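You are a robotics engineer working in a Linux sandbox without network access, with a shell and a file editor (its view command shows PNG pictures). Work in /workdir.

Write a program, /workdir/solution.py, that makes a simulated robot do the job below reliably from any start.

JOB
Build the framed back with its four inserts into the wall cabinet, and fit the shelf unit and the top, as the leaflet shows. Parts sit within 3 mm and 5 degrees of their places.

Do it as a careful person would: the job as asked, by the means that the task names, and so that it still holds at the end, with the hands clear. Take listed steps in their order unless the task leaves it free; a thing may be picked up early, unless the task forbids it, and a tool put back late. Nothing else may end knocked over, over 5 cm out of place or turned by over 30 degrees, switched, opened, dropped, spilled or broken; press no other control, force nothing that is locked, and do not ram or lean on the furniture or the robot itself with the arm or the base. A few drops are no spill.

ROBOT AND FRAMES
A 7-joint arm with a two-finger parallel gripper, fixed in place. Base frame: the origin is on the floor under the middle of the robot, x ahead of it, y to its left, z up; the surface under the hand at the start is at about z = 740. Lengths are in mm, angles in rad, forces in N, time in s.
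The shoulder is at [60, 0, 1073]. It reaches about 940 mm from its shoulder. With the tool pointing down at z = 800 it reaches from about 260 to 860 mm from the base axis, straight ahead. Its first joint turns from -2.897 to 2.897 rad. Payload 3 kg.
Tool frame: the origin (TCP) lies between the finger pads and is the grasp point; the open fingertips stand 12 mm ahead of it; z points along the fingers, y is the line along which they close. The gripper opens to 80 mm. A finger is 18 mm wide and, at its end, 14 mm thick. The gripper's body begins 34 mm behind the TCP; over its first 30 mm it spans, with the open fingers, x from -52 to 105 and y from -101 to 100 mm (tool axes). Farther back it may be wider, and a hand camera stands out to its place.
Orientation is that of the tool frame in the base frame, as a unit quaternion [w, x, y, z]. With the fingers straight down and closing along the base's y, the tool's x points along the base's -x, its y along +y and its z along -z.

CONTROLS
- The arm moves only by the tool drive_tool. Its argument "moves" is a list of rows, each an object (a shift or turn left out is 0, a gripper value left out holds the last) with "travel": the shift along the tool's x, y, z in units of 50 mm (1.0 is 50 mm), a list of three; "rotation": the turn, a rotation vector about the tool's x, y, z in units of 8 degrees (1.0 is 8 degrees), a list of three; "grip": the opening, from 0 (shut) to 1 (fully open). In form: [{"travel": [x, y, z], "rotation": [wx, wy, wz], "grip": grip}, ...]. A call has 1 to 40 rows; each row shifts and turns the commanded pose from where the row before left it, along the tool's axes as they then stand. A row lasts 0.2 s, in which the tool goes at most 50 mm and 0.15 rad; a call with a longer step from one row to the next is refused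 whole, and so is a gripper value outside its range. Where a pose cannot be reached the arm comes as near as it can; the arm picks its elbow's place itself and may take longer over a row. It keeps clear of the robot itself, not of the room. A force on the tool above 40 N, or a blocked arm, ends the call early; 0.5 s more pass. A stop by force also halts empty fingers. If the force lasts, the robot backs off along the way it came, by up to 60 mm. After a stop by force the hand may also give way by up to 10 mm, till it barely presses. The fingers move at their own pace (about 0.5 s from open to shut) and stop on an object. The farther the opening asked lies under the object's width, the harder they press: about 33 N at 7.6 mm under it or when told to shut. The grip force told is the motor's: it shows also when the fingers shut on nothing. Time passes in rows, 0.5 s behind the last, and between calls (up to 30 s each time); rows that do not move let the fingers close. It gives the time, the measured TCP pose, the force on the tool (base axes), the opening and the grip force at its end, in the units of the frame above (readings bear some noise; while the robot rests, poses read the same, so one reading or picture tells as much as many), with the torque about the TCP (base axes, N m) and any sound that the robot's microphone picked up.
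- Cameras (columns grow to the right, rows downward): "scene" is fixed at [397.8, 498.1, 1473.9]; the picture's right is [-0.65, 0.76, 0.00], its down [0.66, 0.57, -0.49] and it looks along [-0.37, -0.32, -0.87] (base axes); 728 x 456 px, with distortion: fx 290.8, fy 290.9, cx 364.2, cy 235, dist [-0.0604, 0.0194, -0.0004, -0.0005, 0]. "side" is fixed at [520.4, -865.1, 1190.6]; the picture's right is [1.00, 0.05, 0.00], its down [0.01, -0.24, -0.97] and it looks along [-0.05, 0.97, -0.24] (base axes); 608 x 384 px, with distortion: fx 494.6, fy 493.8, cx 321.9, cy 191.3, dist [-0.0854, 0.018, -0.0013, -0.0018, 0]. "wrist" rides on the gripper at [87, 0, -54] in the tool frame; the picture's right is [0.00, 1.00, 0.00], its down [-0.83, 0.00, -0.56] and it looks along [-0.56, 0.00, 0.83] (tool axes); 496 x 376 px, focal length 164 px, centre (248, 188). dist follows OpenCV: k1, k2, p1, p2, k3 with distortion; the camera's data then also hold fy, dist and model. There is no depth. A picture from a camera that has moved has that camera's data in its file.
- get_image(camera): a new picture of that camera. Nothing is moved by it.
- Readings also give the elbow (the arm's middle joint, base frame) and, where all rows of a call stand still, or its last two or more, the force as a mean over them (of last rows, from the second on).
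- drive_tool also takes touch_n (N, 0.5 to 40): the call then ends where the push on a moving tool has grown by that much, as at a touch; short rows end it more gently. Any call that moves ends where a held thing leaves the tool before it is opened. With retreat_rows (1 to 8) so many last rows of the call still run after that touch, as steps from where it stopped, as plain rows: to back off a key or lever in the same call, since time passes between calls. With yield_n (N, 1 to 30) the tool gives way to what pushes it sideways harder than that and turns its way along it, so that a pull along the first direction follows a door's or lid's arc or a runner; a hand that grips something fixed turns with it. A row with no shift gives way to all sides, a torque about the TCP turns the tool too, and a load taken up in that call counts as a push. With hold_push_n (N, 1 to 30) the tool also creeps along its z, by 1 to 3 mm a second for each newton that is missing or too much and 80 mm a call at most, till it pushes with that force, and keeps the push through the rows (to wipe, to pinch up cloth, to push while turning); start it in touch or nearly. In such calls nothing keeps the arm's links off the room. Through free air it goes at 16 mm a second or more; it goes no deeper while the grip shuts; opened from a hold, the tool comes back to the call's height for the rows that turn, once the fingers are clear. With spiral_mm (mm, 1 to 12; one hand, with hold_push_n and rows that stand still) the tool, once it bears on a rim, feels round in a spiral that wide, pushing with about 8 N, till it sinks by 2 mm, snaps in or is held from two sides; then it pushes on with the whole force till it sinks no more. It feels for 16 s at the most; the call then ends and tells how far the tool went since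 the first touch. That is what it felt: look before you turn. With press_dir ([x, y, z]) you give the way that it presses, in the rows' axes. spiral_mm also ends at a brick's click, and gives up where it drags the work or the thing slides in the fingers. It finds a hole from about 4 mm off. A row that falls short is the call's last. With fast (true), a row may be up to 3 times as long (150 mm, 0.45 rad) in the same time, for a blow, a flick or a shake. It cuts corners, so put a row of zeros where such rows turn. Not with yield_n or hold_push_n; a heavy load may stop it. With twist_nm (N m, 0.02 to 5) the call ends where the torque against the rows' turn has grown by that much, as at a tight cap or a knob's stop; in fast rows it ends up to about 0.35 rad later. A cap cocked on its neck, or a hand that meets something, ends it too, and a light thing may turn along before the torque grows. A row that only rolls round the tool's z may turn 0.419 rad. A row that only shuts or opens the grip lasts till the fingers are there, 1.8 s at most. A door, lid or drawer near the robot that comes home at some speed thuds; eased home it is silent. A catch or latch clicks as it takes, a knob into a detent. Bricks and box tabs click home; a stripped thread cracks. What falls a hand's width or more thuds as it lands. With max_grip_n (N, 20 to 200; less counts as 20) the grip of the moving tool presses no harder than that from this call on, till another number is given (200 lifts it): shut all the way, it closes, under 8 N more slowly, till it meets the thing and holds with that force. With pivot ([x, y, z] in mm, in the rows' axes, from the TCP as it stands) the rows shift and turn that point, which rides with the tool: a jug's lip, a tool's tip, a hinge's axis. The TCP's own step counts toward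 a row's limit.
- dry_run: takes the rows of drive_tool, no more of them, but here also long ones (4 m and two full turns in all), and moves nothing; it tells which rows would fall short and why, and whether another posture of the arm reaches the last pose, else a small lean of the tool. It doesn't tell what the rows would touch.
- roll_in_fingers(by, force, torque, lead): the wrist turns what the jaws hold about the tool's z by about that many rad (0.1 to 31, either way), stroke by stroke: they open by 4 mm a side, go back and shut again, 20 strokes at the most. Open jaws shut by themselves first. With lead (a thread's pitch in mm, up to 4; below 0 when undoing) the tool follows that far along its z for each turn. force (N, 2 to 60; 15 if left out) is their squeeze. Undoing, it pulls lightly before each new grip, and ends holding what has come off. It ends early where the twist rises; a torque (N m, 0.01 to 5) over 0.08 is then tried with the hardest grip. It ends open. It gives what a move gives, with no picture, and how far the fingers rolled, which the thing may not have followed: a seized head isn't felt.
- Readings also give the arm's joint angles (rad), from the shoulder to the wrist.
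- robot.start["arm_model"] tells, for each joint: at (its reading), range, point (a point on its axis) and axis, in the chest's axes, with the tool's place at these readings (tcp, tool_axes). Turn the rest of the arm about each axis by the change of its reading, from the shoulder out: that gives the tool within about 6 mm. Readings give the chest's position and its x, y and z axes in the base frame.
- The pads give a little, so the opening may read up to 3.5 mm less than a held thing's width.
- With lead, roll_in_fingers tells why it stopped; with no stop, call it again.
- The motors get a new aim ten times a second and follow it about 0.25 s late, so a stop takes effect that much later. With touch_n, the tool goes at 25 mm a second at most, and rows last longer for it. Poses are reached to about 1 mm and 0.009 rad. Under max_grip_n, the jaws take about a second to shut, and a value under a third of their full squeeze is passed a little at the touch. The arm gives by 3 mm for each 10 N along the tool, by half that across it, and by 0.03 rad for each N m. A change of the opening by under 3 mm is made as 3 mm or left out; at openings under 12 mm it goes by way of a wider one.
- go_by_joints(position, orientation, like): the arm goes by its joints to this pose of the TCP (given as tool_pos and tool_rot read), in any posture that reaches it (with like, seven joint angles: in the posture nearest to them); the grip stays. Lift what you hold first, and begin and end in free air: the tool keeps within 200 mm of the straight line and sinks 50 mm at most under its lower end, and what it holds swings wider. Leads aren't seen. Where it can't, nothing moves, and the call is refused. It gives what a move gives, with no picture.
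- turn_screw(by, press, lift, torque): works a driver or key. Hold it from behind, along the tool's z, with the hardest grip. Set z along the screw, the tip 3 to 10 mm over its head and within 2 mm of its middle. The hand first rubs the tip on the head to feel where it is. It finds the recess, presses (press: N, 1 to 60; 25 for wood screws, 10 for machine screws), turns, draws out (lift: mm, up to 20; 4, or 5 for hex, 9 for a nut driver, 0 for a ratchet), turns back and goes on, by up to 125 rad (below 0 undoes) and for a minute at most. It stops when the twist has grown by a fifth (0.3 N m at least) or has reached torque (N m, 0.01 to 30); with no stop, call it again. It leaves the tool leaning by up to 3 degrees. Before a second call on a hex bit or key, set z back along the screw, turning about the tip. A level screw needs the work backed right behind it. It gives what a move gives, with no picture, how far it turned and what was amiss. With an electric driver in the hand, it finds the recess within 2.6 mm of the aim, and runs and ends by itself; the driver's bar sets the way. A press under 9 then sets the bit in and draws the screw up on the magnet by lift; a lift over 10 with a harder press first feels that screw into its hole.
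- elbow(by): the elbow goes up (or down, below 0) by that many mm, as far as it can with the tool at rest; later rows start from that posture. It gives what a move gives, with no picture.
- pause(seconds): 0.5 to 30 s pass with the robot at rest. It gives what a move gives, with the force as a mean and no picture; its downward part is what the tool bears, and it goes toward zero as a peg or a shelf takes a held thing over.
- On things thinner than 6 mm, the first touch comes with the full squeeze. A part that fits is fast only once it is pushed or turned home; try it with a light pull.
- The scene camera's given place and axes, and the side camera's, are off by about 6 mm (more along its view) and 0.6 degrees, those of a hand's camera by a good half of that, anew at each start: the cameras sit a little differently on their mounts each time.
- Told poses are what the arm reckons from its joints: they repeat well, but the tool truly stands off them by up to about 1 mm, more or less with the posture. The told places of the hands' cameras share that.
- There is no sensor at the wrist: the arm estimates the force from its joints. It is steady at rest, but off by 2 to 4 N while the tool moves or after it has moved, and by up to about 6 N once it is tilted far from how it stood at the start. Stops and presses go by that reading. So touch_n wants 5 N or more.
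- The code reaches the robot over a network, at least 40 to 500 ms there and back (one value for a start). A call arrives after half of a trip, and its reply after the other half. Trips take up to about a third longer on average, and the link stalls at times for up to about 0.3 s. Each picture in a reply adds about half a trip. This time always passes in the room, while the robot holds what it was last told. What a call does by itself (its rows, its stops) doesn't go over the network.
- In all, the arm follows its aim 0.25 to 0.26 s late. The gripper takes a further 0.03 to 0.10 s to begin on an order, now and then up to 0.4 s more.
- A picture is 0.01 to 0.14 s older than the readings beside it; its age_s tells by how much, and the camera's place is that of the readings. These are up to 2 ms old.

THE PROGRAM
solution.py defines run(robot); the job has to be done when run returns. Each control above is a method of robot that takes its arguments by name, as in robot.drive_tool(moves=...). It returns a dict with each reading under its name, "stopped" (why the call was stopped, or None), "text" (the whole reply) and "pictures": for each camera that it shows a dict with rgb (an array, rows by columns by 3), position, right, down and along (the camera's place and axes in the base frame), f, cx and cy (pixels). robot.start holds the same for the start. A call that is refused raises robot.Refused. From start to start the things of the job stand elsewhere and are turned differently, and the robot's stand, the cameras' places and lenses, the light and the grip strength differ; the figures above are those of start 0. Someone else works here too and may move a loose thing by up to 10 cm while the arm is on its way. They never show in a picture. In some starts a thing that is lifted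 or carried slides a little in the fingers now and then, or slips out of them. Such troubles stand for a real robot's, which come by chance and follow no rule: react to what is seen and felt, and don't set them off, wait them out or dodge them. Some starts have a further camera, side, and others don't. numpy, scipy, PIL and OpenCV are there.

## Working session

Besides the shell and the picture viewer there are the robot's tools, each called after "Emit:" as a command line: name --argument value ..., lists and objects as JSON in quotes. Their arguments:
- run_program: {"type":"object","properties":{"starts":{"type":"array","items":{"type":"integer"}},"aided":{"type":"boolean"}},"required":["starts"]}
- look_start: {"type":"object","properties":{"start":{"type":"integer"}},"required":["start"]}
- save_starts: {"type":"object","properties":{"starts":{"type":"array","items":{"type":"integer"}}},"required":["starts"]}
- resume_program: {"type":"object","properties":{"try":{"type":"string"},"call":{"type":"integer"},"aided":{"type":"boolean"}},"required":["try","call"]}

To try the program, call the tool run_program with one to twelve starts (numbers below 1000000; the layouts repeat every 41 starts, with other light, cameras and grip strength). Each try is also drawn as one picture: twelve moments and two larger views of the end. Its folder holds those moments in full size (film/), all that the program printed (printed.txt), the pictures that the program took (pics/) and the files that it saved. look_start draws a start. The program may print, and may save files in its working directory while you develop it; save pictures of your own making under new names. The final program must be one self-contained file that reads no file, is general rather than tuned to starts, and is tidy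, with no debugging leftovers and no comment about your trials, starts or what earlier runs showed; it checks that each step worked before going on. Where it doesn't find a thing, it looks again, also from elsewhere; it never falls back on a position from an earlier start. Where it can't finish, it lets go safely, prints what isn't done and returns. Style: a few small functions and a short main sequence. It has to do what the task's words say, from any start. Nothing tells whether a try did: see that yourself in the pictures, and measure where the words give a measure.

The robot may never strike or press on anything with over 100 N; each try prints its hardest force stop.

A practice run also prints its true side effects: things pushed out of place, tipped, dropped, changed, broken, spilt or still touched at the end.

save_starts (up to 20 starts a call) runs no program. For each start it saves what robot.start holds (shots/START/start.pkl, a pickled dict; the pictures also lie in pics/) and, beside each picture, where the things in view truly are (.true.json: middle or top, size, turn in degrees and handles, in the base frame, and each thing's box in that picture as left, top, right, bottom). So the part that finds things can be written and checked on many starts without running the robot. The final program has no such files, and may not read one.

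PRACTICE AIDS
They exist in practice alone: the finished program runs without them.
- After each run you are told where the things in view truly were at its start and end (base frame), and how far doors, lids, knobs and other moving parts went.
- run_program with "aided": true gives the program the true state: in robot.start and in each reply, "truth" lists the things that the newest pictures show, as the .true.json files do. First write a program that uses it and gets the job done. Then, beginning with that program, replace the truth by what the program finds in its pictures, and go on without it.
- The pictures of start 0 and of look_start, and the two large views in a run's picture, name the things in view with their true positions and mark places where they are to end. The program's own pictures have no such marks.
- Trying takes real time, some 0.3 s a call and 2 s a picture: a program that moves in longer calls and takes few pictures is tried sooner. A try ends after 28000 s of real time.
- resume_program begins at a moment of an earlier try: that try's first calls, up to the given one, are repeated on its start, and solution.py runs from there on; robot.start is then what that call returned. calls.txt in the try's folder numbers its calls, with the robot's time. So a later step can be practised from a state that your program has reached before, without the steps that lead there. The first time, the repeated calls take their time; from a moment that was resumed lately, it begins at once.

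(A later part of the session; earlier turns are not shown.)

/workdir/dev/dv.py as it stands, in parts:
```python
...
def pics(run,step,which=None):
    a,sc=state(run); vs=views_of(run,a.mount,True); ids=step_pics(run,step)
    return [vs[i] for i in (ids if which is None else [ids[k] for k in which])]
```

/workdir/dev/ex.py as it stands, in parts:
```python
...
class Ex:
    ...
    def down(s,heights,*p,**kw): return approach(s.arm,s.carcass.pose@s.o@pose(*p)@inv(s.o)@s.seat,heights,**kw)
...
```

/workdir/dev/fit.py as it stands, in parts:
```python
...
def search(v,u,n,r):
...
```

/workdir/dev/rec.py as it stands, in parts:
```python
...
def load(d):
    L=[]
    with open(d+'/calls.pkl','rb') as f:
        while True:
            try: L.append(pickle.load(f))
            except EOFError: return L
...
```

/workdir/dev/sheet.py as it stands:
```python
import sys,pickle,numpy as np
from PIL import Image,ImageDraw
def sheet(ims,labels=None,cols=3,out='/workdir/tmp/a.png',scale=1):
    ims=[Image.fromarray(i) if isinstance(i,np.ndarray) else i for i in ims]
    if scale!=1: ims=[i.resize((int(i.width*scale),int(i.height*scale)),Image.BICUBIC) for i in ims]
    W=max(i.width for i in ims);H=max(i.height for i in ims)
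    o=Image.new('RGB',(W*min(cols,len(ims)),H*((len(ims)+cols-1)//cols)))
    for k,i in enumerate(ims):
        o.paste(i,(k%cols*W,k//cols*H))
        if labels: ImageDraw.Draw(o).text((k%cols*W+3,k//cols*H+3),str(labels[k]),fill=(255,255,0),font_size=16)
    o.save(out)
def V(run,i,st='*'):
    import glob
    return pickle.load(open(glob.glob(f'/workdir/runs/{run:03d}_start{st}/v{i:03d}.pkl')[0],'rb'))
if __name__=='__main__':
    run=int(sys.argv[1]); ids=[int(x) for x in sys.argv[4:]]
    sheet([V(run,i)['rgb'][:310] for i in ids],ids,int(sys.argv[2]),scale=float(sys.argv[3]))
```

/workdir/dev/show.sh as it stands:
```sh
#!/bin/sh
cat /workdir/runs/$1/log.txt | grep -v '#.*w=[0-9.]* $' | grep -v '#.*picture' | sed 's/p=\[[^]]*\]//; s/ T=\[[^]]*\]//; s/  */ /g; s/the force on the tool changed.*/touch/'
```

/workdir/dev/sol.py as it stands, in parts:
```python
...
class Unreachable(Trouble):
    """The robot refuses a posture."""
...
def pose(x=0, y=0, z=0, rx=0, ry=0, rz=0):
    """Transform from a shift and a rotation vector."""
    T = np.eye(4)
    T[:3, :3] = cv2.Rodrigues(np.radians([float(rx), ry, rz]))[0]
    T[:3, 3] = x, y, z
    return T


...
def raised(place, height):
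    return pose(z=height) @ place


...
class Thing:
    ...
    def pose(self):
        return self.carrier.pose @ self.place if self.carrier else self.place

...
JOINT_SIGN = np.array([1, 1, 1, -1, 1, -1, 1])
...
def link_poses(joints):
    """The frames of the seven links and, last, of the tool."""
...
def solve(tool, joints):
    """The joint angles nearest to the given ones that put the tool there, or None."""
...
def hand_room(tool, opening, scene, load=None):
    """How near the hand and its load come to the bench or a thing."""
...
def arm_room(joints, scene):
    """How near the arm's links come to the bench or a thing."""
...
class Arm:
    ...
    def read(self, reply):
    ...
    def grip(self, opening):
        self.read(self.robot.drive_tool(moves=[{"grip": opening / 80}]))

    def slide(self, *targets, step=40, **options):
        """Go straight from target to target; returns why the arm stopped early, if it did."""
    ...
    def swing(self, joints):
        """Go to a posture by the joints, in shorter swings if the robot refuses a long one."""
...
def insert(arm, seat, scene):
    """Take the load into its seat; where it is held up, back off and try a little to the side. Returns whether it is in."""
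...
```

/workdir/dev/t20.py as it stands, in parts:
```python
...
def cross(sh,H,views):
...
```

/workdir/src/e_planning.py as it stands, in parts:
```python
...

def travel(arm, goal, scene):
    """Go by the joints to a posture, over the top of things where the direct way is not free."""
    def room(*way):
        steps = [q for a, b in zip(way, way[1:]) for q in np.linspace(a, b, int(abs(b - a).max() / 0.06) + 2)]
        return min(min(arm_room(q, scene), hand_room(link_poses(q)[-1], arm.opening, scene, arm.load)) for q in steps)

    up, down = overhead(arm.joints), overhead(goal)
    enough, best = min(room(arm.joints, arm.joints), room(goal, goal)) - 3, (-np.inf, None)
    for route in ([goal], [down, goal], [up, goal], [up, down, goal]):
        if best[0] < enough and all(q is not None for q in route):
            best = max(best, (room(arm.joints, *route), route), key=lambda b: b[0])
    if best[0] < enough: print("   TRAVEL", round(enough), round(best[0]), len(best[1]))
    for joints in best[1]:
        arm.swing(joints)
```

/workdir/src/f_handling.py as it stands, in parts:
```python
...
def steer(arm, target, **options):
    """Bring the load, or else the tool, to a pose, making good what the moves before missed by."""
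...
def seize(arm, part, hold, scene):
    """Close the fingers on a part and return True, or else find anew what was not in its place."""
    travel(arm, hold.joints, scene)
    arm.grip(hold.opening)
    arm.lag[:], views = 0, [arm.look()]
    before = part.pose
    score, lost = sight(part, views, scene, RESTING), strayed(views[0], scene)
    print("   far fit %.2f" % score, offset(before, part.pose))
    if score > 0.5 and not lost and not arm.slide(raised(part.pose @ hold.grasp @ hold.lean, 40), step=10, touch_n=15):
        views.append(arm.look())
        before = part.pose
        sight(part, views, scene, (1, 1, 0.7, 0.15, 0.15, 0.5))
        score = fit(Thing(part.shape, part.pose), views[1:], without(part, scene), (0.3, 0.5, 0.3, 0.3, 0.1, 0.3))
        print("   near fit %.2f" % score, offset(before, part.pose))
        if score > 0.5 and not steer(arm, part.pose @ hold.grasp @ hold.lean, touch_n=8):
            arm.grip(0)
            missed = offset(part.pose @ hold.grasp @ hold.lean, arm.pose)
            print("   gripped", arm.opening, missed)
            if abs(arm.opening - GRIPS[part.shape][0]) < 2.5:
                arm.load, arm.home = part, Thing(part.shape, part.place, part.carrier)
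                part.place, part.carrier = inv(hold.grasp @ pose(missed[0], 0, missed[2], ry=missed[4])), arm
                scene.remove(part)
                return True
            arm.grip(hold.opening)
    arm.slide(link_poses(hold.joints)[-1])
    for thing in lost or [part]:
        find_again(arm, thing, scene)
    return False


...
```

```bash
cd /workdir; awk '/^STEP 4/,/^STEP 5/' runs/022_start3/log.txt | grep -v picture | grep -v 'fit carc' | sed 's/p=\[[^]]*\]//; s/  */ /g; s/the force on the tool changed.*/touch/' | awk '/gripped/,0' | head -60;  awk '/^STEP 9/,/^STEP 10/' runs/022_start3/log.txt | grep -v picture | grep -v 'fit carc' | sed 's/p=\[[^]]*\]//; s/  */ /g; s/the force on the tool changed.*/touch/' | awk '/gripped/,0' | head -70
```

```text
 gripped 4.4 [-0.59 -0. -0.25 0.08 0.08 0.03]
 #189 drive t=287.8 F=[1.6, -1.7, -0.9] T=[-0.05, 0.14, 0.25] w=4.4 
 #190 drive t=288.8 F=[1.3, -1.0, -0.4] T=[-0.11, 0.03, 0.02] w=4.4 
 travel 6 9 2
 #191 go_by t=291.2 F=[2.5, -0.9, -0.7] T=[-0.15, 0.25, 0.25] w=4.4 
 #192 go_by t=292.5 F=[2.2, -0.9, 1.5] T=[-0.21, 0.1, 0.01] w=4.4 
 #195 drive t=294.5 F=[2.2, -1.1, 0.8] T=[-0.33, 0.1, 0.16] w=4.4 
 slip [0.75 0.5 ] 0.40 +0.00
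 held 0.80 [-0. 0.36 0. -0.04 0. -0.08]
 #198 drive t=297.4 F=[2.0, -1.3, 1.7] T=[-0.25, 0.02, 0.11] w=4.4 
 slip [0.5 0.75] 0.46 +0.00
 held 0.66 [ 0. -0.3 -0. -0.27 -0. 0. ]
 #201 drive t=299.9 F=[1.7, -0.8, 1.6] T=[-0.09, 0.22, 0.18] w=4.4 
 at [ -2. 0. 157. 0.] [ -1.88 -0.42 157.5 -0.39 -0.14 -0.09] 
 #202 drive t=300.7 F=[1.3, -1.6, 2.0] T=[-0.12, 0.0, 0.19] w=4.4 
 at [ -2. 0. 154. 0.] [ -1.98 -0.85 153.4 -0.39 -0.14 -0.09] 
 #203 drive t=301.8 F=[0.5, -0.8, 4.0] T=[-0.23, -0.05, 0.1] w=4.4 
 at [ -2. 0. 145. 0.] [ -2.2 1.45 146.54 0.04 -0.2 0.02] 
 slip [-0.25 -2.75] 0.53 +0.20
 held 0.79 [-0. -0.52 -0. -0.48 -0. -0.01]
 end [ 0.05 0.87 147.44 -0.47 -2.94 -0.09] left 150.4
 RETRY
 #206 drive t=304.0 F=[0.5, -2.1, -0.5] T=[0.0, 0.06, -0.09] w=4.4 
 slip [-0.25 0.25] 0.52 +0.00
 held 0.85 [-0. 0.19 0. 0.07 -0. 0.03]
 #209 drive t=306.4 F=[1.1, -1.8, 0.0] T=[0.01, -0.01, 0.21] w=4.4 
 at [ -2. -0.7 157. 0. ] [ -2.72 -0.62 157.4 0.13 0.34 0.02] 
 #210 drive t=307.3 F=[0.6, -1.3, 0.7] T=[-0.15, -0.1, 0.04] w=4.4 
 at [ -2. -0.7 154. 0. ] [ -1.52 -0.06 154.06 0.18 0.23 0.02] 
 #211 drive t=308.3 F=[1.5, -1.1, 1.4] T=[-0.12, 0.01, 0.24] w=4.4 
 at [ -2. -0.7 145. 0. ] [ -2.28 -0.81 145.08 -0.1 -0.02 -0.06] 
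 slip [0. 0.] 0.50 +0.00
 held 0.86 [-0. 0.04 0. 0.05 -0. 0.01]
 end [ -2.35 -0.65 145.05 -0.14 -0.1 0.06] left 145.2
 #214 drive t=312.5 F=[1.0, -1.1, 1.1] T=[-0.23, 0.09, 0.3] w=4.4 
 at [ 1. 0. 90. 0.] [ 0.61 -0.44 89.94 -0.15 -0.07 -0.04] 
 #215 drive t=313.5 F=[0.8, -1.3, 0.8] T=[-0.17, 0.08, 0.17] w=4.4 
 at [ 1. 0. 82. 0.] [ 1.35 0.37 82.33 -0.2 -0.23 0.01] 
 #216 drive t=314.3 F=[1.1, -1.2, 0.4] T=[-0.18, -0.14, 0.21] w=4.4 
 at [ 1. 0. 79. 0.] [ 0.79 0.39 79.22 -0.05 -0.02 -0.06] 
 #217 drive t=315.2 F=[1.8, -0.9, 0.8] T=[-0.29, 0.09, 0.29] w=4.4 
 at [ 1. 0. 70. 0.] [ 1.07 0.18 70.82 -0.21 -0.22 -0.04] 
 slip [-0.25 0.5 ] 0.59 +0.00
 held 0.84 [-0. -0.44 0. 0.03 0. 0.09]
 end [ 1. -0.17 70.76 -0.12 -0.09 0.15] left 70.9
 #220 drive t=317.6 F=[2.2, -0.2, 0.7] T=[-0.23, 0.16, 0.19] w=4.4 
 at [ 1. 0. 59. 0.] [ 1.08 -0.17 59.7 -0.08 -0.17 0.06] 
 slip [0. 0.] 0.45 +0.00
 held 0.85 [-0. 0.15 0. 0.15 0. 0. ]
 end [ 1.22 -0.02 60.02 0.02 -0.09 0.2 ] left 60.1
 #223 drive t=321.4 F=[0.5, -1.5, 0.2] T=[-0.07, -0.01, 0.31] w=4.4 
 at [ 0 0 13 0] [ 0.33 0.3 13.2 0.02 -0.07 0.1 ] 
 #224 drive t=322.2 F=[0.4, -1.9, -0.5] T=[-0.08, -0.04, 0.23] w=4.4 
 at [ 0 0 10 0] [ 0.51 0.28 11.05 0.07 -0.17 0.09] 
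 #225 drive t=323.5 F=[0.4, -1.7, 0.5] T=[-0.1, 0.13, 0.09] w=4.4 stopped in row 3: touch
 at [ 0 0 -3 0] [-0.5 0.63 4.25 0.07 -0.17 0.09] STOP
 #226 drive t=326.9 F=[0.4, -2.1, -0.6] T=[-0.19, 0.16, 0.02] w=4.4 
 #227 drive t=328.0 F=[0.7, -2.0, 0.8] T=[-0.22, 0.04, 0.25] w=4.4 stopped in row 1: touch
 at [ 0 0 -3 0] [-0.13 0.45 -0.85 0.07 -0.17 0.09] STOP
 slip [0. 0.] 0.25 +0.00
 gripped 4.4 [ 0.52 0.49 0.31 -0.09 -0.12 -0.3 ]
 #407 drive t=557.3 F=[1.2, -0.8, -0.5] T=[-0.04, -0.01, 0.04] w=4.4 
 #408 drive t=558.2 F=[1.0, -1.1, 0.3] T=[-0.19, -0.01, 0.11] w=4.4 
 travel 37 40 2
 #409 go_by t=560.1 F=[1.5, -1.7, 0.0] T=[-0.12, -0.02, 0.0] w=4.4 
 #410 go_by t=562.3 F=[1.8, -1.7, -0.5] T=[-0.14, 0.25, -0.01] w=4.4 
 #413 drive t=564.2 F=[1.9, -2.1, 1.0] T=[-0.34, -0.01, 0.08] w=4.4 
 slip [0. 0.75] 0.59 +0.01
 held 0.82 [-0. -0.47 0. -0.09 -0. -0.12]
 #416 drive t=567.1 F=[1.6, -0.9, 0.5] T=[-0.2, 0.12, 0.33] w=4.4 
 slip [0. 0.75] 0.61 +0.01
 held 0.86 [-0. -0.03 0. -0.02 -0. -0. ]
 #419 drive t=569.5 F=[2.2, -1.4, 1.1] T=[-0.13, 0.1, 0.15] w=4.4 
 at [-0.5 0. 82. 0. ] [-0.49 0.75 82.22 -0.12 -0.13 -0.32] 
 #420 drive t=570.3 F=[2.7, -1.4, 0.7] T=[-0.2, 0.22, 0.12] w=4.4 
 at [-0.5 0. 79. 0. ] [-0.83 -0.14 79.11 -0.11 -0.14 -0.27] 
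 #421 drive t=571.3 F=[2.3, -2.0, 1.2] T=[-0.07, 0.08, 0.13] w=4.4 
 at [-0.5 0. 70. 0. ] [-0.56 0.03 70.31 -0.11 -0.14 -0.27] 
 slip [-0.25 -8.25] 0.63 +0.11
 held 0.80 [ 0. 0.09 -0. 0.08 -0. 0.01]
 end [ 6.02 0.09 68.54 -0.04 -8.4 -0.24] left 76.9
 RETRY
 #424 drive t=573.4 F=[2.2, -2.2, -0.9] T=[0.05, -0.04, 0.08] w=4.4 
 slip [0.75 9.5 ] 0.69 +0.34
 held 0.89 [ 0. 0.05 -0. 0.12 -0. -0.01]
 #427 drive t=575.6 F=[1.6, -1.4, -0.7] T=[-0.2, 0.15, 0.08] w=4.4 
 at [-0.5 -0.7 82. 0. ] [ 0.17 -0.96 82.04 -0.1 -0.11 -0.31] 
 #428 drive t=576.4 F=[1.9, -1.0, -0.2] T=[-0.06, -0.03, 0.15] w=4.4 
 at [-0.5 -0.7 79. 0. ] [-0.74 -0.45 78.77 -0.14 -0. -0.21] 
 #429 drive t=577.4 F=[2.4, -1.2, 0.5] T=[-0.27, 0.26, 0.28] w=4.4 
 at [-0.5 -0.7 70. 0. ] [-0.77 -0.01 70.47 -0.15 -0.01 -0.31] 
 slip [-0.75 -9.5 ] 0.58 +0.05
 held 0.87 [ 0. 0.14 -0. 0.11 0. 0.01]
 end [-0.61 -0.08 70.4 -0.05 -0.01 -0.19] left 70.4
 #432 drive t=579.7 F=[2.2, -1.0, 0.6] T=[-0.17, 0.24, 0.34] w=4.4 
 at [-0.5 0. 59. 0. ] [-0.6 -0.2 58.7 -0.03 -0. -0.2 ] 
 slip [-0.5 -9.25] 0.58 +0.06
 held 0.87 [ 0. 0.06 -0. 0.07 -0. 0. ]
 end [-0.6 0.05 59.01 0.01 0.01 -0.22] left 59.0
 #435 drive t=583.5 F=[0.8, -0.8, 0.2] T=[-0.16, -0.09, 0.21] w=4.4 
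 at [ 0 0 13 0] [ 0.02 -0.14 13.31 0.04 -0. -0.22] 
 #436 drive t=584.3 F=[0.7, -1.0, 0.5] T=[-0.43, 0.05, 0.18] w=4.4 
 at [ 0 0 10 0] [ 0.09 -0.04 10.31 0.03 -0.01 -0.32] 
 #437 drive t=585.5 F=[-0.2, -1.4, 7.7] T=[0.08, -0.04, 0.14] w=4.4 
 at [ 0 0 -3 0] [ 0.29 0.97 -0.04 0.19 0.19 -0.34] 
 slip [ 0. -9.] 0.63 +0.38
 held 0.00 [ 0. -0. 0. -0. -0. 0.]
 end [ 7.7 0.77 -2.05 0.1 -8.85 -0.23] left 6.8
 RETRY
 #440 drive t=587.5 F=[0.4, -1.2, -1.2] T=[-0.14, -0.11, -0.07] w=4.4 
 slip [0.5 0.75] 0.59 +0.02
 held 0.00 [ 0. -0. -0. -0. 0. 0.]
 #443 drive t=589.9 F=[2.0, -2.8, -1.9] T=[-0.19, -0.15, -0.02] w=4.4 
 at [ 0. -0.7 13. 0. ] [ 0.57 -1. 13.5 -0.12 -0.05 0.13] 
 #444 drive t=590.7 F=[2.1, -4.2, 1.3] T=[-0.21, -0.15, 0.21] w=4.4 
 at [ 0. -0.7 10. 0. ] [ 0.54 -0.26 10.54 -0.04 0.09 0.27] 
 #445 drive t=592.1 F=[0.9, -1.7, 0.7] T=[-0.17, -0.07, 0.27] w=4.4 stopped in row 3: touch
 at [ 0. -0.7 -3. 0. ] [-0.6 -0.19 1.34 -0.07 0.1 0.12] STOP
 #446 drive t=595.5 F=[-0.1, -1.0, 3.0] T=[-0.42, -0.08, 0.2] w=4.4 
 #447 drive t=596.3 F=[-0.6, -0.8, 5.9] T=[-0.29, -0.18, 0.16] w=4.4 
 at [ 0. -0.7 -3. 0. ] [-0.44 0.01 -0.22 0.05 -0.11 0.26] 
 held 0.00 [ 0. 0. 0. 0. -0. -0.]
 end [-0.26 -0. -0.17 -0.05 -0.07 0.23] left -0.1
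 #450 drive t=599.5 F=[0.3, -1.7, 0.8] T=[-0.17, 0.03, 0.09] w=13.2 
 #451 drive t=600.9 F=[1.1, -1.1, -1.2] T=[-0.15, 0.06, 0.12] w=13.2 
 #452 drive t=601.9 F=[1.0, -1.4, 0.4] T=[-0.15, -0.1, 0.09] w=13.2 
 travel 37 40 1
 #453 go_by t=604.3 F=[1.2, -0.7, 0.5] T=[-0.28, -0.04, 0.08] w=13.2 
 seen bottom rail 0.42 [ 0.25 0.37 -2.13 0.28 -0.32 -0.04]
 seen stile 0.69 [-0.01 -0.48 2.49 -0.16 0.15 -0.01]
```

```bash
cd /workdir; cat > dev/t30.py <<'E'
from dv import *
rows=[]
for run in ['022_start3','022_start17','023_start60','021_start2']:
    L=rec.load('/workdir/runs/'+run); aim=None; q0=None
    for name,kw,r in L:
        if isinstance(r,str) or 'tool_pos' not in r: continue
        q=np.array(r['joint angles']); P=pose(*r['tool_pos']); P[:3,:3]=Rotation.from_quat(r['tool_rot'],scalar_first=True).as_matrix()
        prev=aim
        if name=='go_by_joints':
            aim=pose(*kw['position']); aim[:3,:3]=Rotation.from_quat(kw['orientation'],scalar_first=True).as_matrix()
        elif name=='drive_tool' and aim is not None:
            for m in kw['moves']: aim=aim@pose(*np.multiply(m.get('travel',(0,0,0)),50),*np.multiply(m.get('rotation',(0,0,0)),8))
        if r.get('stopped'): aim=None
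        if aim is not None and prev is not None and name!='start':
            rows.append((run,name,q,q-q0,(P-aim)[:3,3],Rotation.from_matrix(P[:3,:3]@aim[:3,:3].T).as_rotvec(),(aim-prev)[:3,3],aim,r['wrist_force']))
        q0=q
pickle.dump(rows,open('/workdir/tmp/moves.pkl','wb'))
print(L[100][2]['tool_rot'],L[100][2]['joint angles'])
np.set_printoptions(precision=1)
for run,name,q,dq,e,er,d,aim,F in rows[135:200]:
    fr=link_poses(q); axes=fr[:7,:3,2]*JOINT_SIGN[:,None]; J=np.c_[np.cross(axes,fr[-1][:3,3]-fr[:7,:3,3]),axes*300].T
    eq=np.linalg.pinv(J)@np.r_[e,er*300]
    print(name[:5],'d',d,'e',e,'dq',(dq*1000).round().astype(int),'eq',eq*1000)
E
python dev/t30.py
```

```text
Traceback (most recent call last):
  File "/workdir/dev/t30.py", line 18, in <module>
    print(L[100][2]['tool_rot'],L[100][2]['joint angles'])
          ~~~~~~~~~^^^^^^^^^^^^
KeyError: 'tool_rot'
```

```bash
cd /workdir; sed -i "s/^print(L\[100\].*/print(r['tool_rot'] if 'tool_rot' in r else L[0][2]['tool_rot'],L[1][2]['tool_rot'],L[1][2]['joint angles'])/" dev/t30.py; python dev/t30.py
```

```text
[0.0, 0.0, 1.0, 0.0] [0.0, 0.0, 1.0, 0.0] [-0.038, -0.337, -0.126, 2.272, -0.045, 1.203, -0.141]
drive d [ 0.2  0.3 -3. ] e [-0.7 -0.6 -0.7] dq [  0   8   0   5   1 -11  -1] eq [-1.   1.   1.5 -0.2 -5.9  3.7  7. ]
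drive d [ 0.4  0.4 -9. ] e [0.  0.4 1.4] dq [  2  12   2   7   7 -30  -6] eq [ 0.1 -3.2  1.7 -0.6 -3.9  1.2  4.5]
pause d [0. 0. 0.] e [-0.1  0.3  1.2] dq [ 0  0  0  0  0  0 -1] eq [ 0.1 -3.2  1.6 -0.  -3.8  0.6  4.3]
drive d [-0.  0.  8.] e [-0.1  0.2 -0.2] dq [  0 -10  -2  -7   2  25   0] eq [ 0.3  2.4 -0.8 -2.8  2.   4.6 -1.7]
pause d [0. 0. 0.] e [0.  0.2 0. ] dq [ 0  0  0 -1  0  0  0] eq [ 0.4  0.9 -0.8 -1.2  2.6  1.7 -2.3]
drive d [-0.9 -1.3  4.6] e [-0.6  0.1  0.6] dq [  0  -7 -21  -6  51  33 -51] eq [ 0.6 -2.  -2.2  0.7  6.7  2.8 -6.1]
drive d [ 0.3 -0.3 -3. ] e [ 0.2 -0.1  0.2] dq [ 0  7  0  0  0 -9 -3] eq [ 0.2 -0.1 -2.2  0.1  5.5  0.1 -6.2]
drive d [-0.4  0.  -9. ] e [-0.3  0.3  0.1] dq [  0  16   4  11   0 -24   1] eq [ 0.2 -0.2  0.9 -0.2 -1.   1.2  3.2]
pause d [0. 0. 0.] e [-0.2  0.5 -0. ] dq [ 2  1  2 -2  0  0  0] eq [ 0.4  0.5  1.1 -0.7 -0.9  0.9  3.4]
drive d [  2.7  -1.9 -55. ] e [-0.9  0.3 -0.1] dq [   3  123    1   33   49 -147  -64] eq [ 0.7 -1.1  1.1  1.3 -2.9  0.7  5.2]
drive d [ 0.4  0.  -8. ] e [-0.3  0.4  0.2] dq [  2  21   2   0   8 -21  -9] eq [ 0.7 -0.6  1.4 -0.3 -7.9  0.9  8.9]
drive d [-0.2  0.1 -3. ] e [-0.4  0.5  0.2] dq [ 0  7  0  2  4 -8 -5] eq [ 0.7 -0.8  0.8  0.3 -0.8  0.5  3.3]
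drive d [-0.  -0.2 -9. ] e [-0.3  0.6  0.7] dq [  2  22   2   2  10 -23 -12] eq [ 1.1 -1.8  1.2 -0.5 -8.4  2.1 10.9]
pause d [0. 0. 0.] e [-0.3  0.5  0.9] dq [-2 -1  0  0  0  0  0] eq [ 0.6 -2.6  0.6  0.1 -1.8  2.3  4.3]
drive d [  0.3   0.3 -10.8] e [-0.7  0.2  0.6] dq [  2  29   2   2  16 -28 -14] eq [ 1.  -3.1  0.6  1.8 -5.6  0.3  5.6]
pause d [0. 0. 0.] e [-0.7  0.2  0.8] dq [ 0 -2  0  0 -2  0  0] eq [ 0.9 -3.6  0.6  1.8 -5.9  0.8  5.9]
drive d [ -0.7   1.1 -46.2] e [-0.3 -0.   0.2] dq [   0  131   19   -7   75 -117  -74] eq [ 0.5 -1.2  0.   1.3 -1.4 -0.9 -0.1]
drive d [-0.2  0.1 -3. ] e [-0.1 -0.2  1. ] dq [ 0  7  2  0  4 -5 -3] eq [ 0.9 -3.8 -0.7  2.3 -3.9 -1.2  2.1]
go_by d [  67.1   60.5 -191.6] e [ 0.3  0.3 -0.2] dq [  161   656    34  -313  -332    87 -4461] eq [ 0.1  2.3 -0.  -2.7  0.5  1.8  1.1]
pause d [0. 0. 0.] e [ 0.3  0.3 -0.1] dq [0 0 0 0 0 0 0] eq [ 0.2  2.4 -0.2 -3.1  0.9  2.3  2.7]
go_by d [  85.7 -209.8  191.6] e [-0.6 -0.6  0.1] dq [-473 -258  -50 -129  239   21  927] eq [-0.1 -1.6 -0.2  1.5 -2.2  0.7 -1.4]
go_by d [  81.4    5.4 -310.8] e [ 0.1 -0.2  0.9] dq [ -75  492  103  119  -10 -607  -56] eq [-1.1  0.7  0.4 -4.3  0.5  7.1 -1.7]
drive d [0. 0. 0.] e [ 0.  -0.4  0.4] dq [ 0  0  0  2  0 -2  0] eq [ 0.1  0.6 -0.6 -2.6 -1.8  4.3 -0.2]
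pause d [0. 0. 0.] e [ 0.1 -0.4  0.4] dq [0 0 0 0 0 0 0] eq [ 0.1  0.8 -0.6 -3.1 -1.8  4.5 -0.2]
drive d [ -2.    1.5 -50. ] e [0.  0.6 0.7] dq [  0  81   7  12   0 -96   0] eq [-1.  -0.5  1.6 -1.4  1.2  3.2 -2.9]
pause d [0. 0. 0.] e [0.2 0.4 0.2] dq [ 0  1 -2  0  0  0  0] eq [ 0.1  1.2  0.6 -3.1 -0.7  3.8 -1.6]
drive d [  0.9  -0.3 -40.3] e [-0.   0.6  0.4] dq [ -4  79   5 -16  -4 -65  -5] eq [ 0.6  0.1  0.2 -1.5  0.8  3.1  2.6]
drive d [0. 0. 0.] e [-0.1  0.6  0.4] dq [2 0 0 0 0 2 0] eq [ 2.   0.  -0.9 -1.8 -0.8  4.   4.3]
drive d [ 0.  0. 30.] e [-0.2  0.5  0.5] dq [ -7 -59   6  12  -3  45   9] eq [ 1.7 -0.3 -0.8 -1.4 -0.8  4.   4.1]
drive d [ 0.  0. 60.] e [-0.4  0.3 -0.1] dq [  19 -107  -23    0   14  107    3] eq [ 1.3  0.4 -0.6 -0.6 -0.9  2.6  3.7]
go_by d [-80.4  -4.8 311.2] e [ 0.3 -0.3  0.8] dq [ -45 -483   17 -137    0  621   65] eq [ 0.2  3.9  0.1 -7.5 -2.4  7.3  3.8]
go_by d [-198.1  200.3 -162.8] e [-0.2 -0.1 -0.1] dq [ 620 -369  -96  846   96 -581  464] eq [ 0.5 -0.7  0.1  0.9 -1.2 -0.6 -3.2]
pause d [0. 0. 0.] e [-0.  -0.2  0. ] dq [-2  0  0  0  0  0  0] eq [-0.  -0.3  1.1  0.  -4.4 -0.  -1.7]
drive d [  0.   0. -20.] e [ 0.2 -0.3  0. ] dq [  3  28   2  30  10 -58  -7] eq [-1.1 -1.2  1.5  1.5 -2.4 -2.8  5.2]
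pause d [0. 0. 0.] e [ 0.2 -0.4  0.1] dq [0 0 0 0 0 0 0] eq [-1.2 -1.5  1.3  1.5 -2.5 -2.4  5.2]
drive d [  0.8   0.8 -22.1] e [-0.7 -0.2  0.4] dq [  4  39   0  24  13 -61 -16] eq [-0.8 -3.8  2.3  2.9 -2.6 -1.5  7.9]
pause d [0. 0. 0.] e [-0.7 -0.3  0.5] dq [ 0 -2  0  0  0  0  0] eq [-0.9 -4.1  2.2  3.  -2.7 -1.2  7.9]
drive d [ -0.1   0.2 -10. ] e [-0.3 -0.1 -0.4] dq [  3  23   0  11   7 -31  -7] eq [-0.6 -1.5  2.   3.  -2.  -4.3  6.7]
drive d [ 0.   0.1 -3. ] e [-0.  -0.1  0.4] dq [ 0  3  0  1  1 -7 -1] eq [-0.9 -2.3  1.8  1.4 -2.7 -1.9  7.2]
drive d [-0.2  0.  -9. ] e [ 0.2 -0.2  0.1] dq [  2  19   0   9   7 -26  -9] eq [-0.9 -1.1  1.2  1.1 -2.8 -2.5  4.9]
pause d [0. 0. 0.] e [ 0.3 -0.2  0.4] dq [0 0 0 0 0 0 0] eq [-1.2 -1.6  1.4  0.7 -3.  -1.8  6.8]
drive d [ -2.    2.3 -55.1] e [-0.1  0.  -1.1] dq [  19  128    4   40   61 -163  -58] eq [ 0.1  1.8  1.3  2.  -1.9 -6.1  6.4]
drive d [ 0.1 -0.1 -8. ] e [ 0.2 -0.  -0.1] dq [  2  19   1   2  11 -22 -10] eq [-0.3  0.   0.8  0.6 -3.5 -2.8  5.7]
drive d [-0.1  0.  -3. ] e [ 0.4 -0.3  0. ] dq [ 0  7  0  2  3 -7 -4] eq [-0.7 -0.5  0.5  0.8 -3.8 -2.6  7. ]
drive d [-0.2  0.2 -9. ] e [ 0.  -0.5 -0.1] dq [  3  24   2   3  14 -26 -14] eq [-0.4 -1.1  0.4  2.1 -3.6 -3.2  7. ]
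pause d [0. 0. 0.] e [ 0.  -0.5  0. ] dq [0 0 0 0 0 0 0] eq [-0.5 -1.4  0.4  2.1 -3.8 -2.9  7.1]
drive d [ -0.2   0.  -10.9] e [-0.1 -0.7 -0.4] dq [  2  30   2   2  19 -32 -17] eq [ 0.  -1.6  0.2  4.6 -0.1 -7.9  3. ]
pause d [0. 0. 0.] e [-0.1 -0.8 -0.3] dq [0 0 0 0 0 0 0] eq [-0.1 -2.   0.1  4.7 -0.3 -7.6  3. ]
drive d [  0.7  -0.8 -46.1] e [-0.6  0.3 -0.4] dq [  -3  140   19  -14   95 -110  -91] eq [-0.3  0.6  1.5  0.6  6.7 -0.6 -1.9]
drive d [ 0.5 -0.6 -3. ] e [-0.2 -0.4 -0.2] dq [-2 10  2 -2  7 -5 -9] eq [-2.2  0.1  0.7 -0.1  7.6  2.6 -5. ]
pause d [0. 0. 0.] e [0. 0. 0.] dq [ 0  0 -2  2  0  0  2] eq [-1.4  1.5  0.2 -2.1  2.9  2.7 -5.6]
go_by d [-117.9  159.1  191.4] e [-0.1  0.   0.1] dq [ 310 -186   35 -236   81  101 3408] eq [-1.1 -1.3 -0.6  1.6  4.7 -1.9 -2.7]
go_by d [  16.3   25.3 -345.5] e [-0.4  0.3  0.4] dq [  19  399  -12  363  -11 -761  -21] eq [-0.9 -1.6  1.3  1.9  2.2 -2.4 -2.1]
drive d [0. 0. 0.] e [-0.5  0.2  0.2] dq [ 0 -2  0  0  0  0  0] eq [-0.9 -1.6  1.3  2.4  2.2 -3.  -2.1]
pause d [0. 0. 0.] e [-0.4  0.2  0.2] dq [0 0 0 0 0 0 0] eq [-0.9 -1.4  1.2  2.2  2.2 -2.9 -2.2]
drive d [  0.1   0.5 -50.4] e [-0.3 -0.1  0.8] dq [ -1 102   4 -10  -5 -91   2] eq [-1.5 -3.2  1.5  3.6  1.9 -2.5 -3. ]
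pause d [0. 0. 0.] e [-0.4 -0.3  0.3] dq [ 0  1  0  0  0 -2  0] eq [-1.6 -2.7  1.5  4.3  1.9 -3.8 -3.1]
drive d [ -0.1  -0.1 -40.3] e [ 0.  -0.1 -0.1] dq [ -2  89   0 -23  -5 -64   0] eq [-2.9 -0.2  2.1  1.2  2.3 -1.9 -4.5]
drive d [0. 0. 0.] e [ 0.  -0.   0.9] dq [ 0 -1  0  2  0  0  0] eq [-2.  -2.9  1.6  3.   1.5 -2.7 -3.4]
drive d [ 0.  0. 30.] e [-0.1  0.1 -0.1] dq [ -4 -65   5  16   0  49   2] eq [-1.6 -0.6  1.4  2.3  1.6 -4.2 -3.2]
drive d [ 0.  0. 60.] e [-0.4 -0.2 -0.3] dq [  -5 -122    5   14   -4  108    9] eq [ 1.9 -0.1 -1.   1.  -2.7 -0.4  3.2]
go_by d [-16.2 -25.9 346.3] e [0.5 0.  0.5] dq [ -50 -401   45 -362   16  759   10] eq [-0.5 -2.1 -0.3  1.8  0.  -4.  -3.3]
go_by d [  53.9 -223.1 -195.3] e [ 0.4 -0.5  0.3] dq [ -238  -381   -97   980  -302  -791 -1653] eq [-1.   0.2 -0.5 -1.5  0.9  2.6  1.9]
pause d [0. 0. 0.] e [ 0.4 -0.3  0.4] dq [0 0 0 0 0 0 0] eq [-0.8  0.4 -0.3 -2.   1.1  3.   2.1]
drive d [  0.  -0. -20.] e [ 0.3 -0.1  0.1] dq [ -5  38   1  22 -16 -61   9] eq [ 0.5  0.6 -1.2 -1.2  0.5  1.2 -5.8]
```

```bash
cd /workdir; cp -r src bak/src023b; cat > /tmp/e.py <<'E'
import re
def sub(f,a,b):
    s=open(f).read(); assert s.count(a)==1,(f,a,s.count(a)); open(f,'w').write(s.replace(a,b))
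def func(f,name,new):
    s=open(f).read(); m=re.search(r'^def %s\(.*?(?=^\S|\Z)'%name,s,re.S|re.M); assert m,name
    open(f,'w').write(s[:m.start()]+(new.strip('\n')+'\n\n\n' if new else '')+s[m.end():])
E
cp /tmp/e.py dev/ed.py; cat > /tmp/p1.py <<'E'
import sys; sys.path.insert(0,'/workdir/dev')
from ed import *
P='/workdir/src/e_planning.py'
func(P,'travel','''
def travel(arm, goal, scene):
    """Go to a posture: straight up out of a narrow place, by the joints through free air, and straight down."""
    def room(*way):
        steps = [q for a, b in zip(way, way[1:]) for q in np.linspace(a, b, int(abs(b - a).max() / 0.06) + 2)]
        return min(min(arm_room(q, scene), hand_room(link_poses(q)[-1], arm.opening, scene, arm.load)) for q in steps)

    def in_the_open(joints):
        while room(joints, joints) < 30 and (higher := solve(raised(link_poses(joints)[-1], 20), joints)) is not None:
            joints = higher
        return joints

    start, end, best = in_the_open(arm.joints), in_the_open(goal), (12, None)
    for stops in ([], [end], [start], [start, end]):
        route = [*map(overhead, stops), end]
        if best[0] < 26 and all(q is not None for q in route):
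            best = max(best, (room(start, *route), route), key=lambda b: b[0])
    print("   travel", round(best[0]), best[1] and len(best[1]), [round((link_poses(a)[-1] - link_poses(b)[-1])[2, 3]) for a, b in ((start, arm.joints), (end, goal))])
    if best[1] is None or (start is not arm.joints and arm.slide(link_poses(start)[-1], step=20)):
        raise Unreachable("the arm finds no free way")
    for joints in best[1]:
        arm.swing(joints)
    if end is not goal and arm.slide(link_poses(goal)[-1], step=20, touch_n=15):
        raise Unreachable("the hand meets something on its way down")
''')
H='/workdir/src/f_handling.py'
sub(H,'''    travel(arm, hold.joints, scene)
    arm.grip(hold.opening)
''','''    arm.grip(hold.opening)
    travel(arm, hold.joints, scene)
''')
sub(H,"not steer(arm, part.pose @ hold.grasp @ hold.lean, touch_n=8)","not steer(arm, part.pose @ hold.grasp @ hold.lean, touch_n=15)")
E
python /tmp/p1.py; cat > dev/t31.py <<'E'
from dv import *
vs=pics('023_start60',10,[0,1])+pics('022_start3',10,[0,1])
sheet([cv2.resize(v.image.clip(0,255).astype('u1'),None,fx=2,fy=2,interpolation=cv2.INTER_CUBIC)[:640] for v in vs],None,2)
E
python dev/t31.py
```

```text
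(no output)
```

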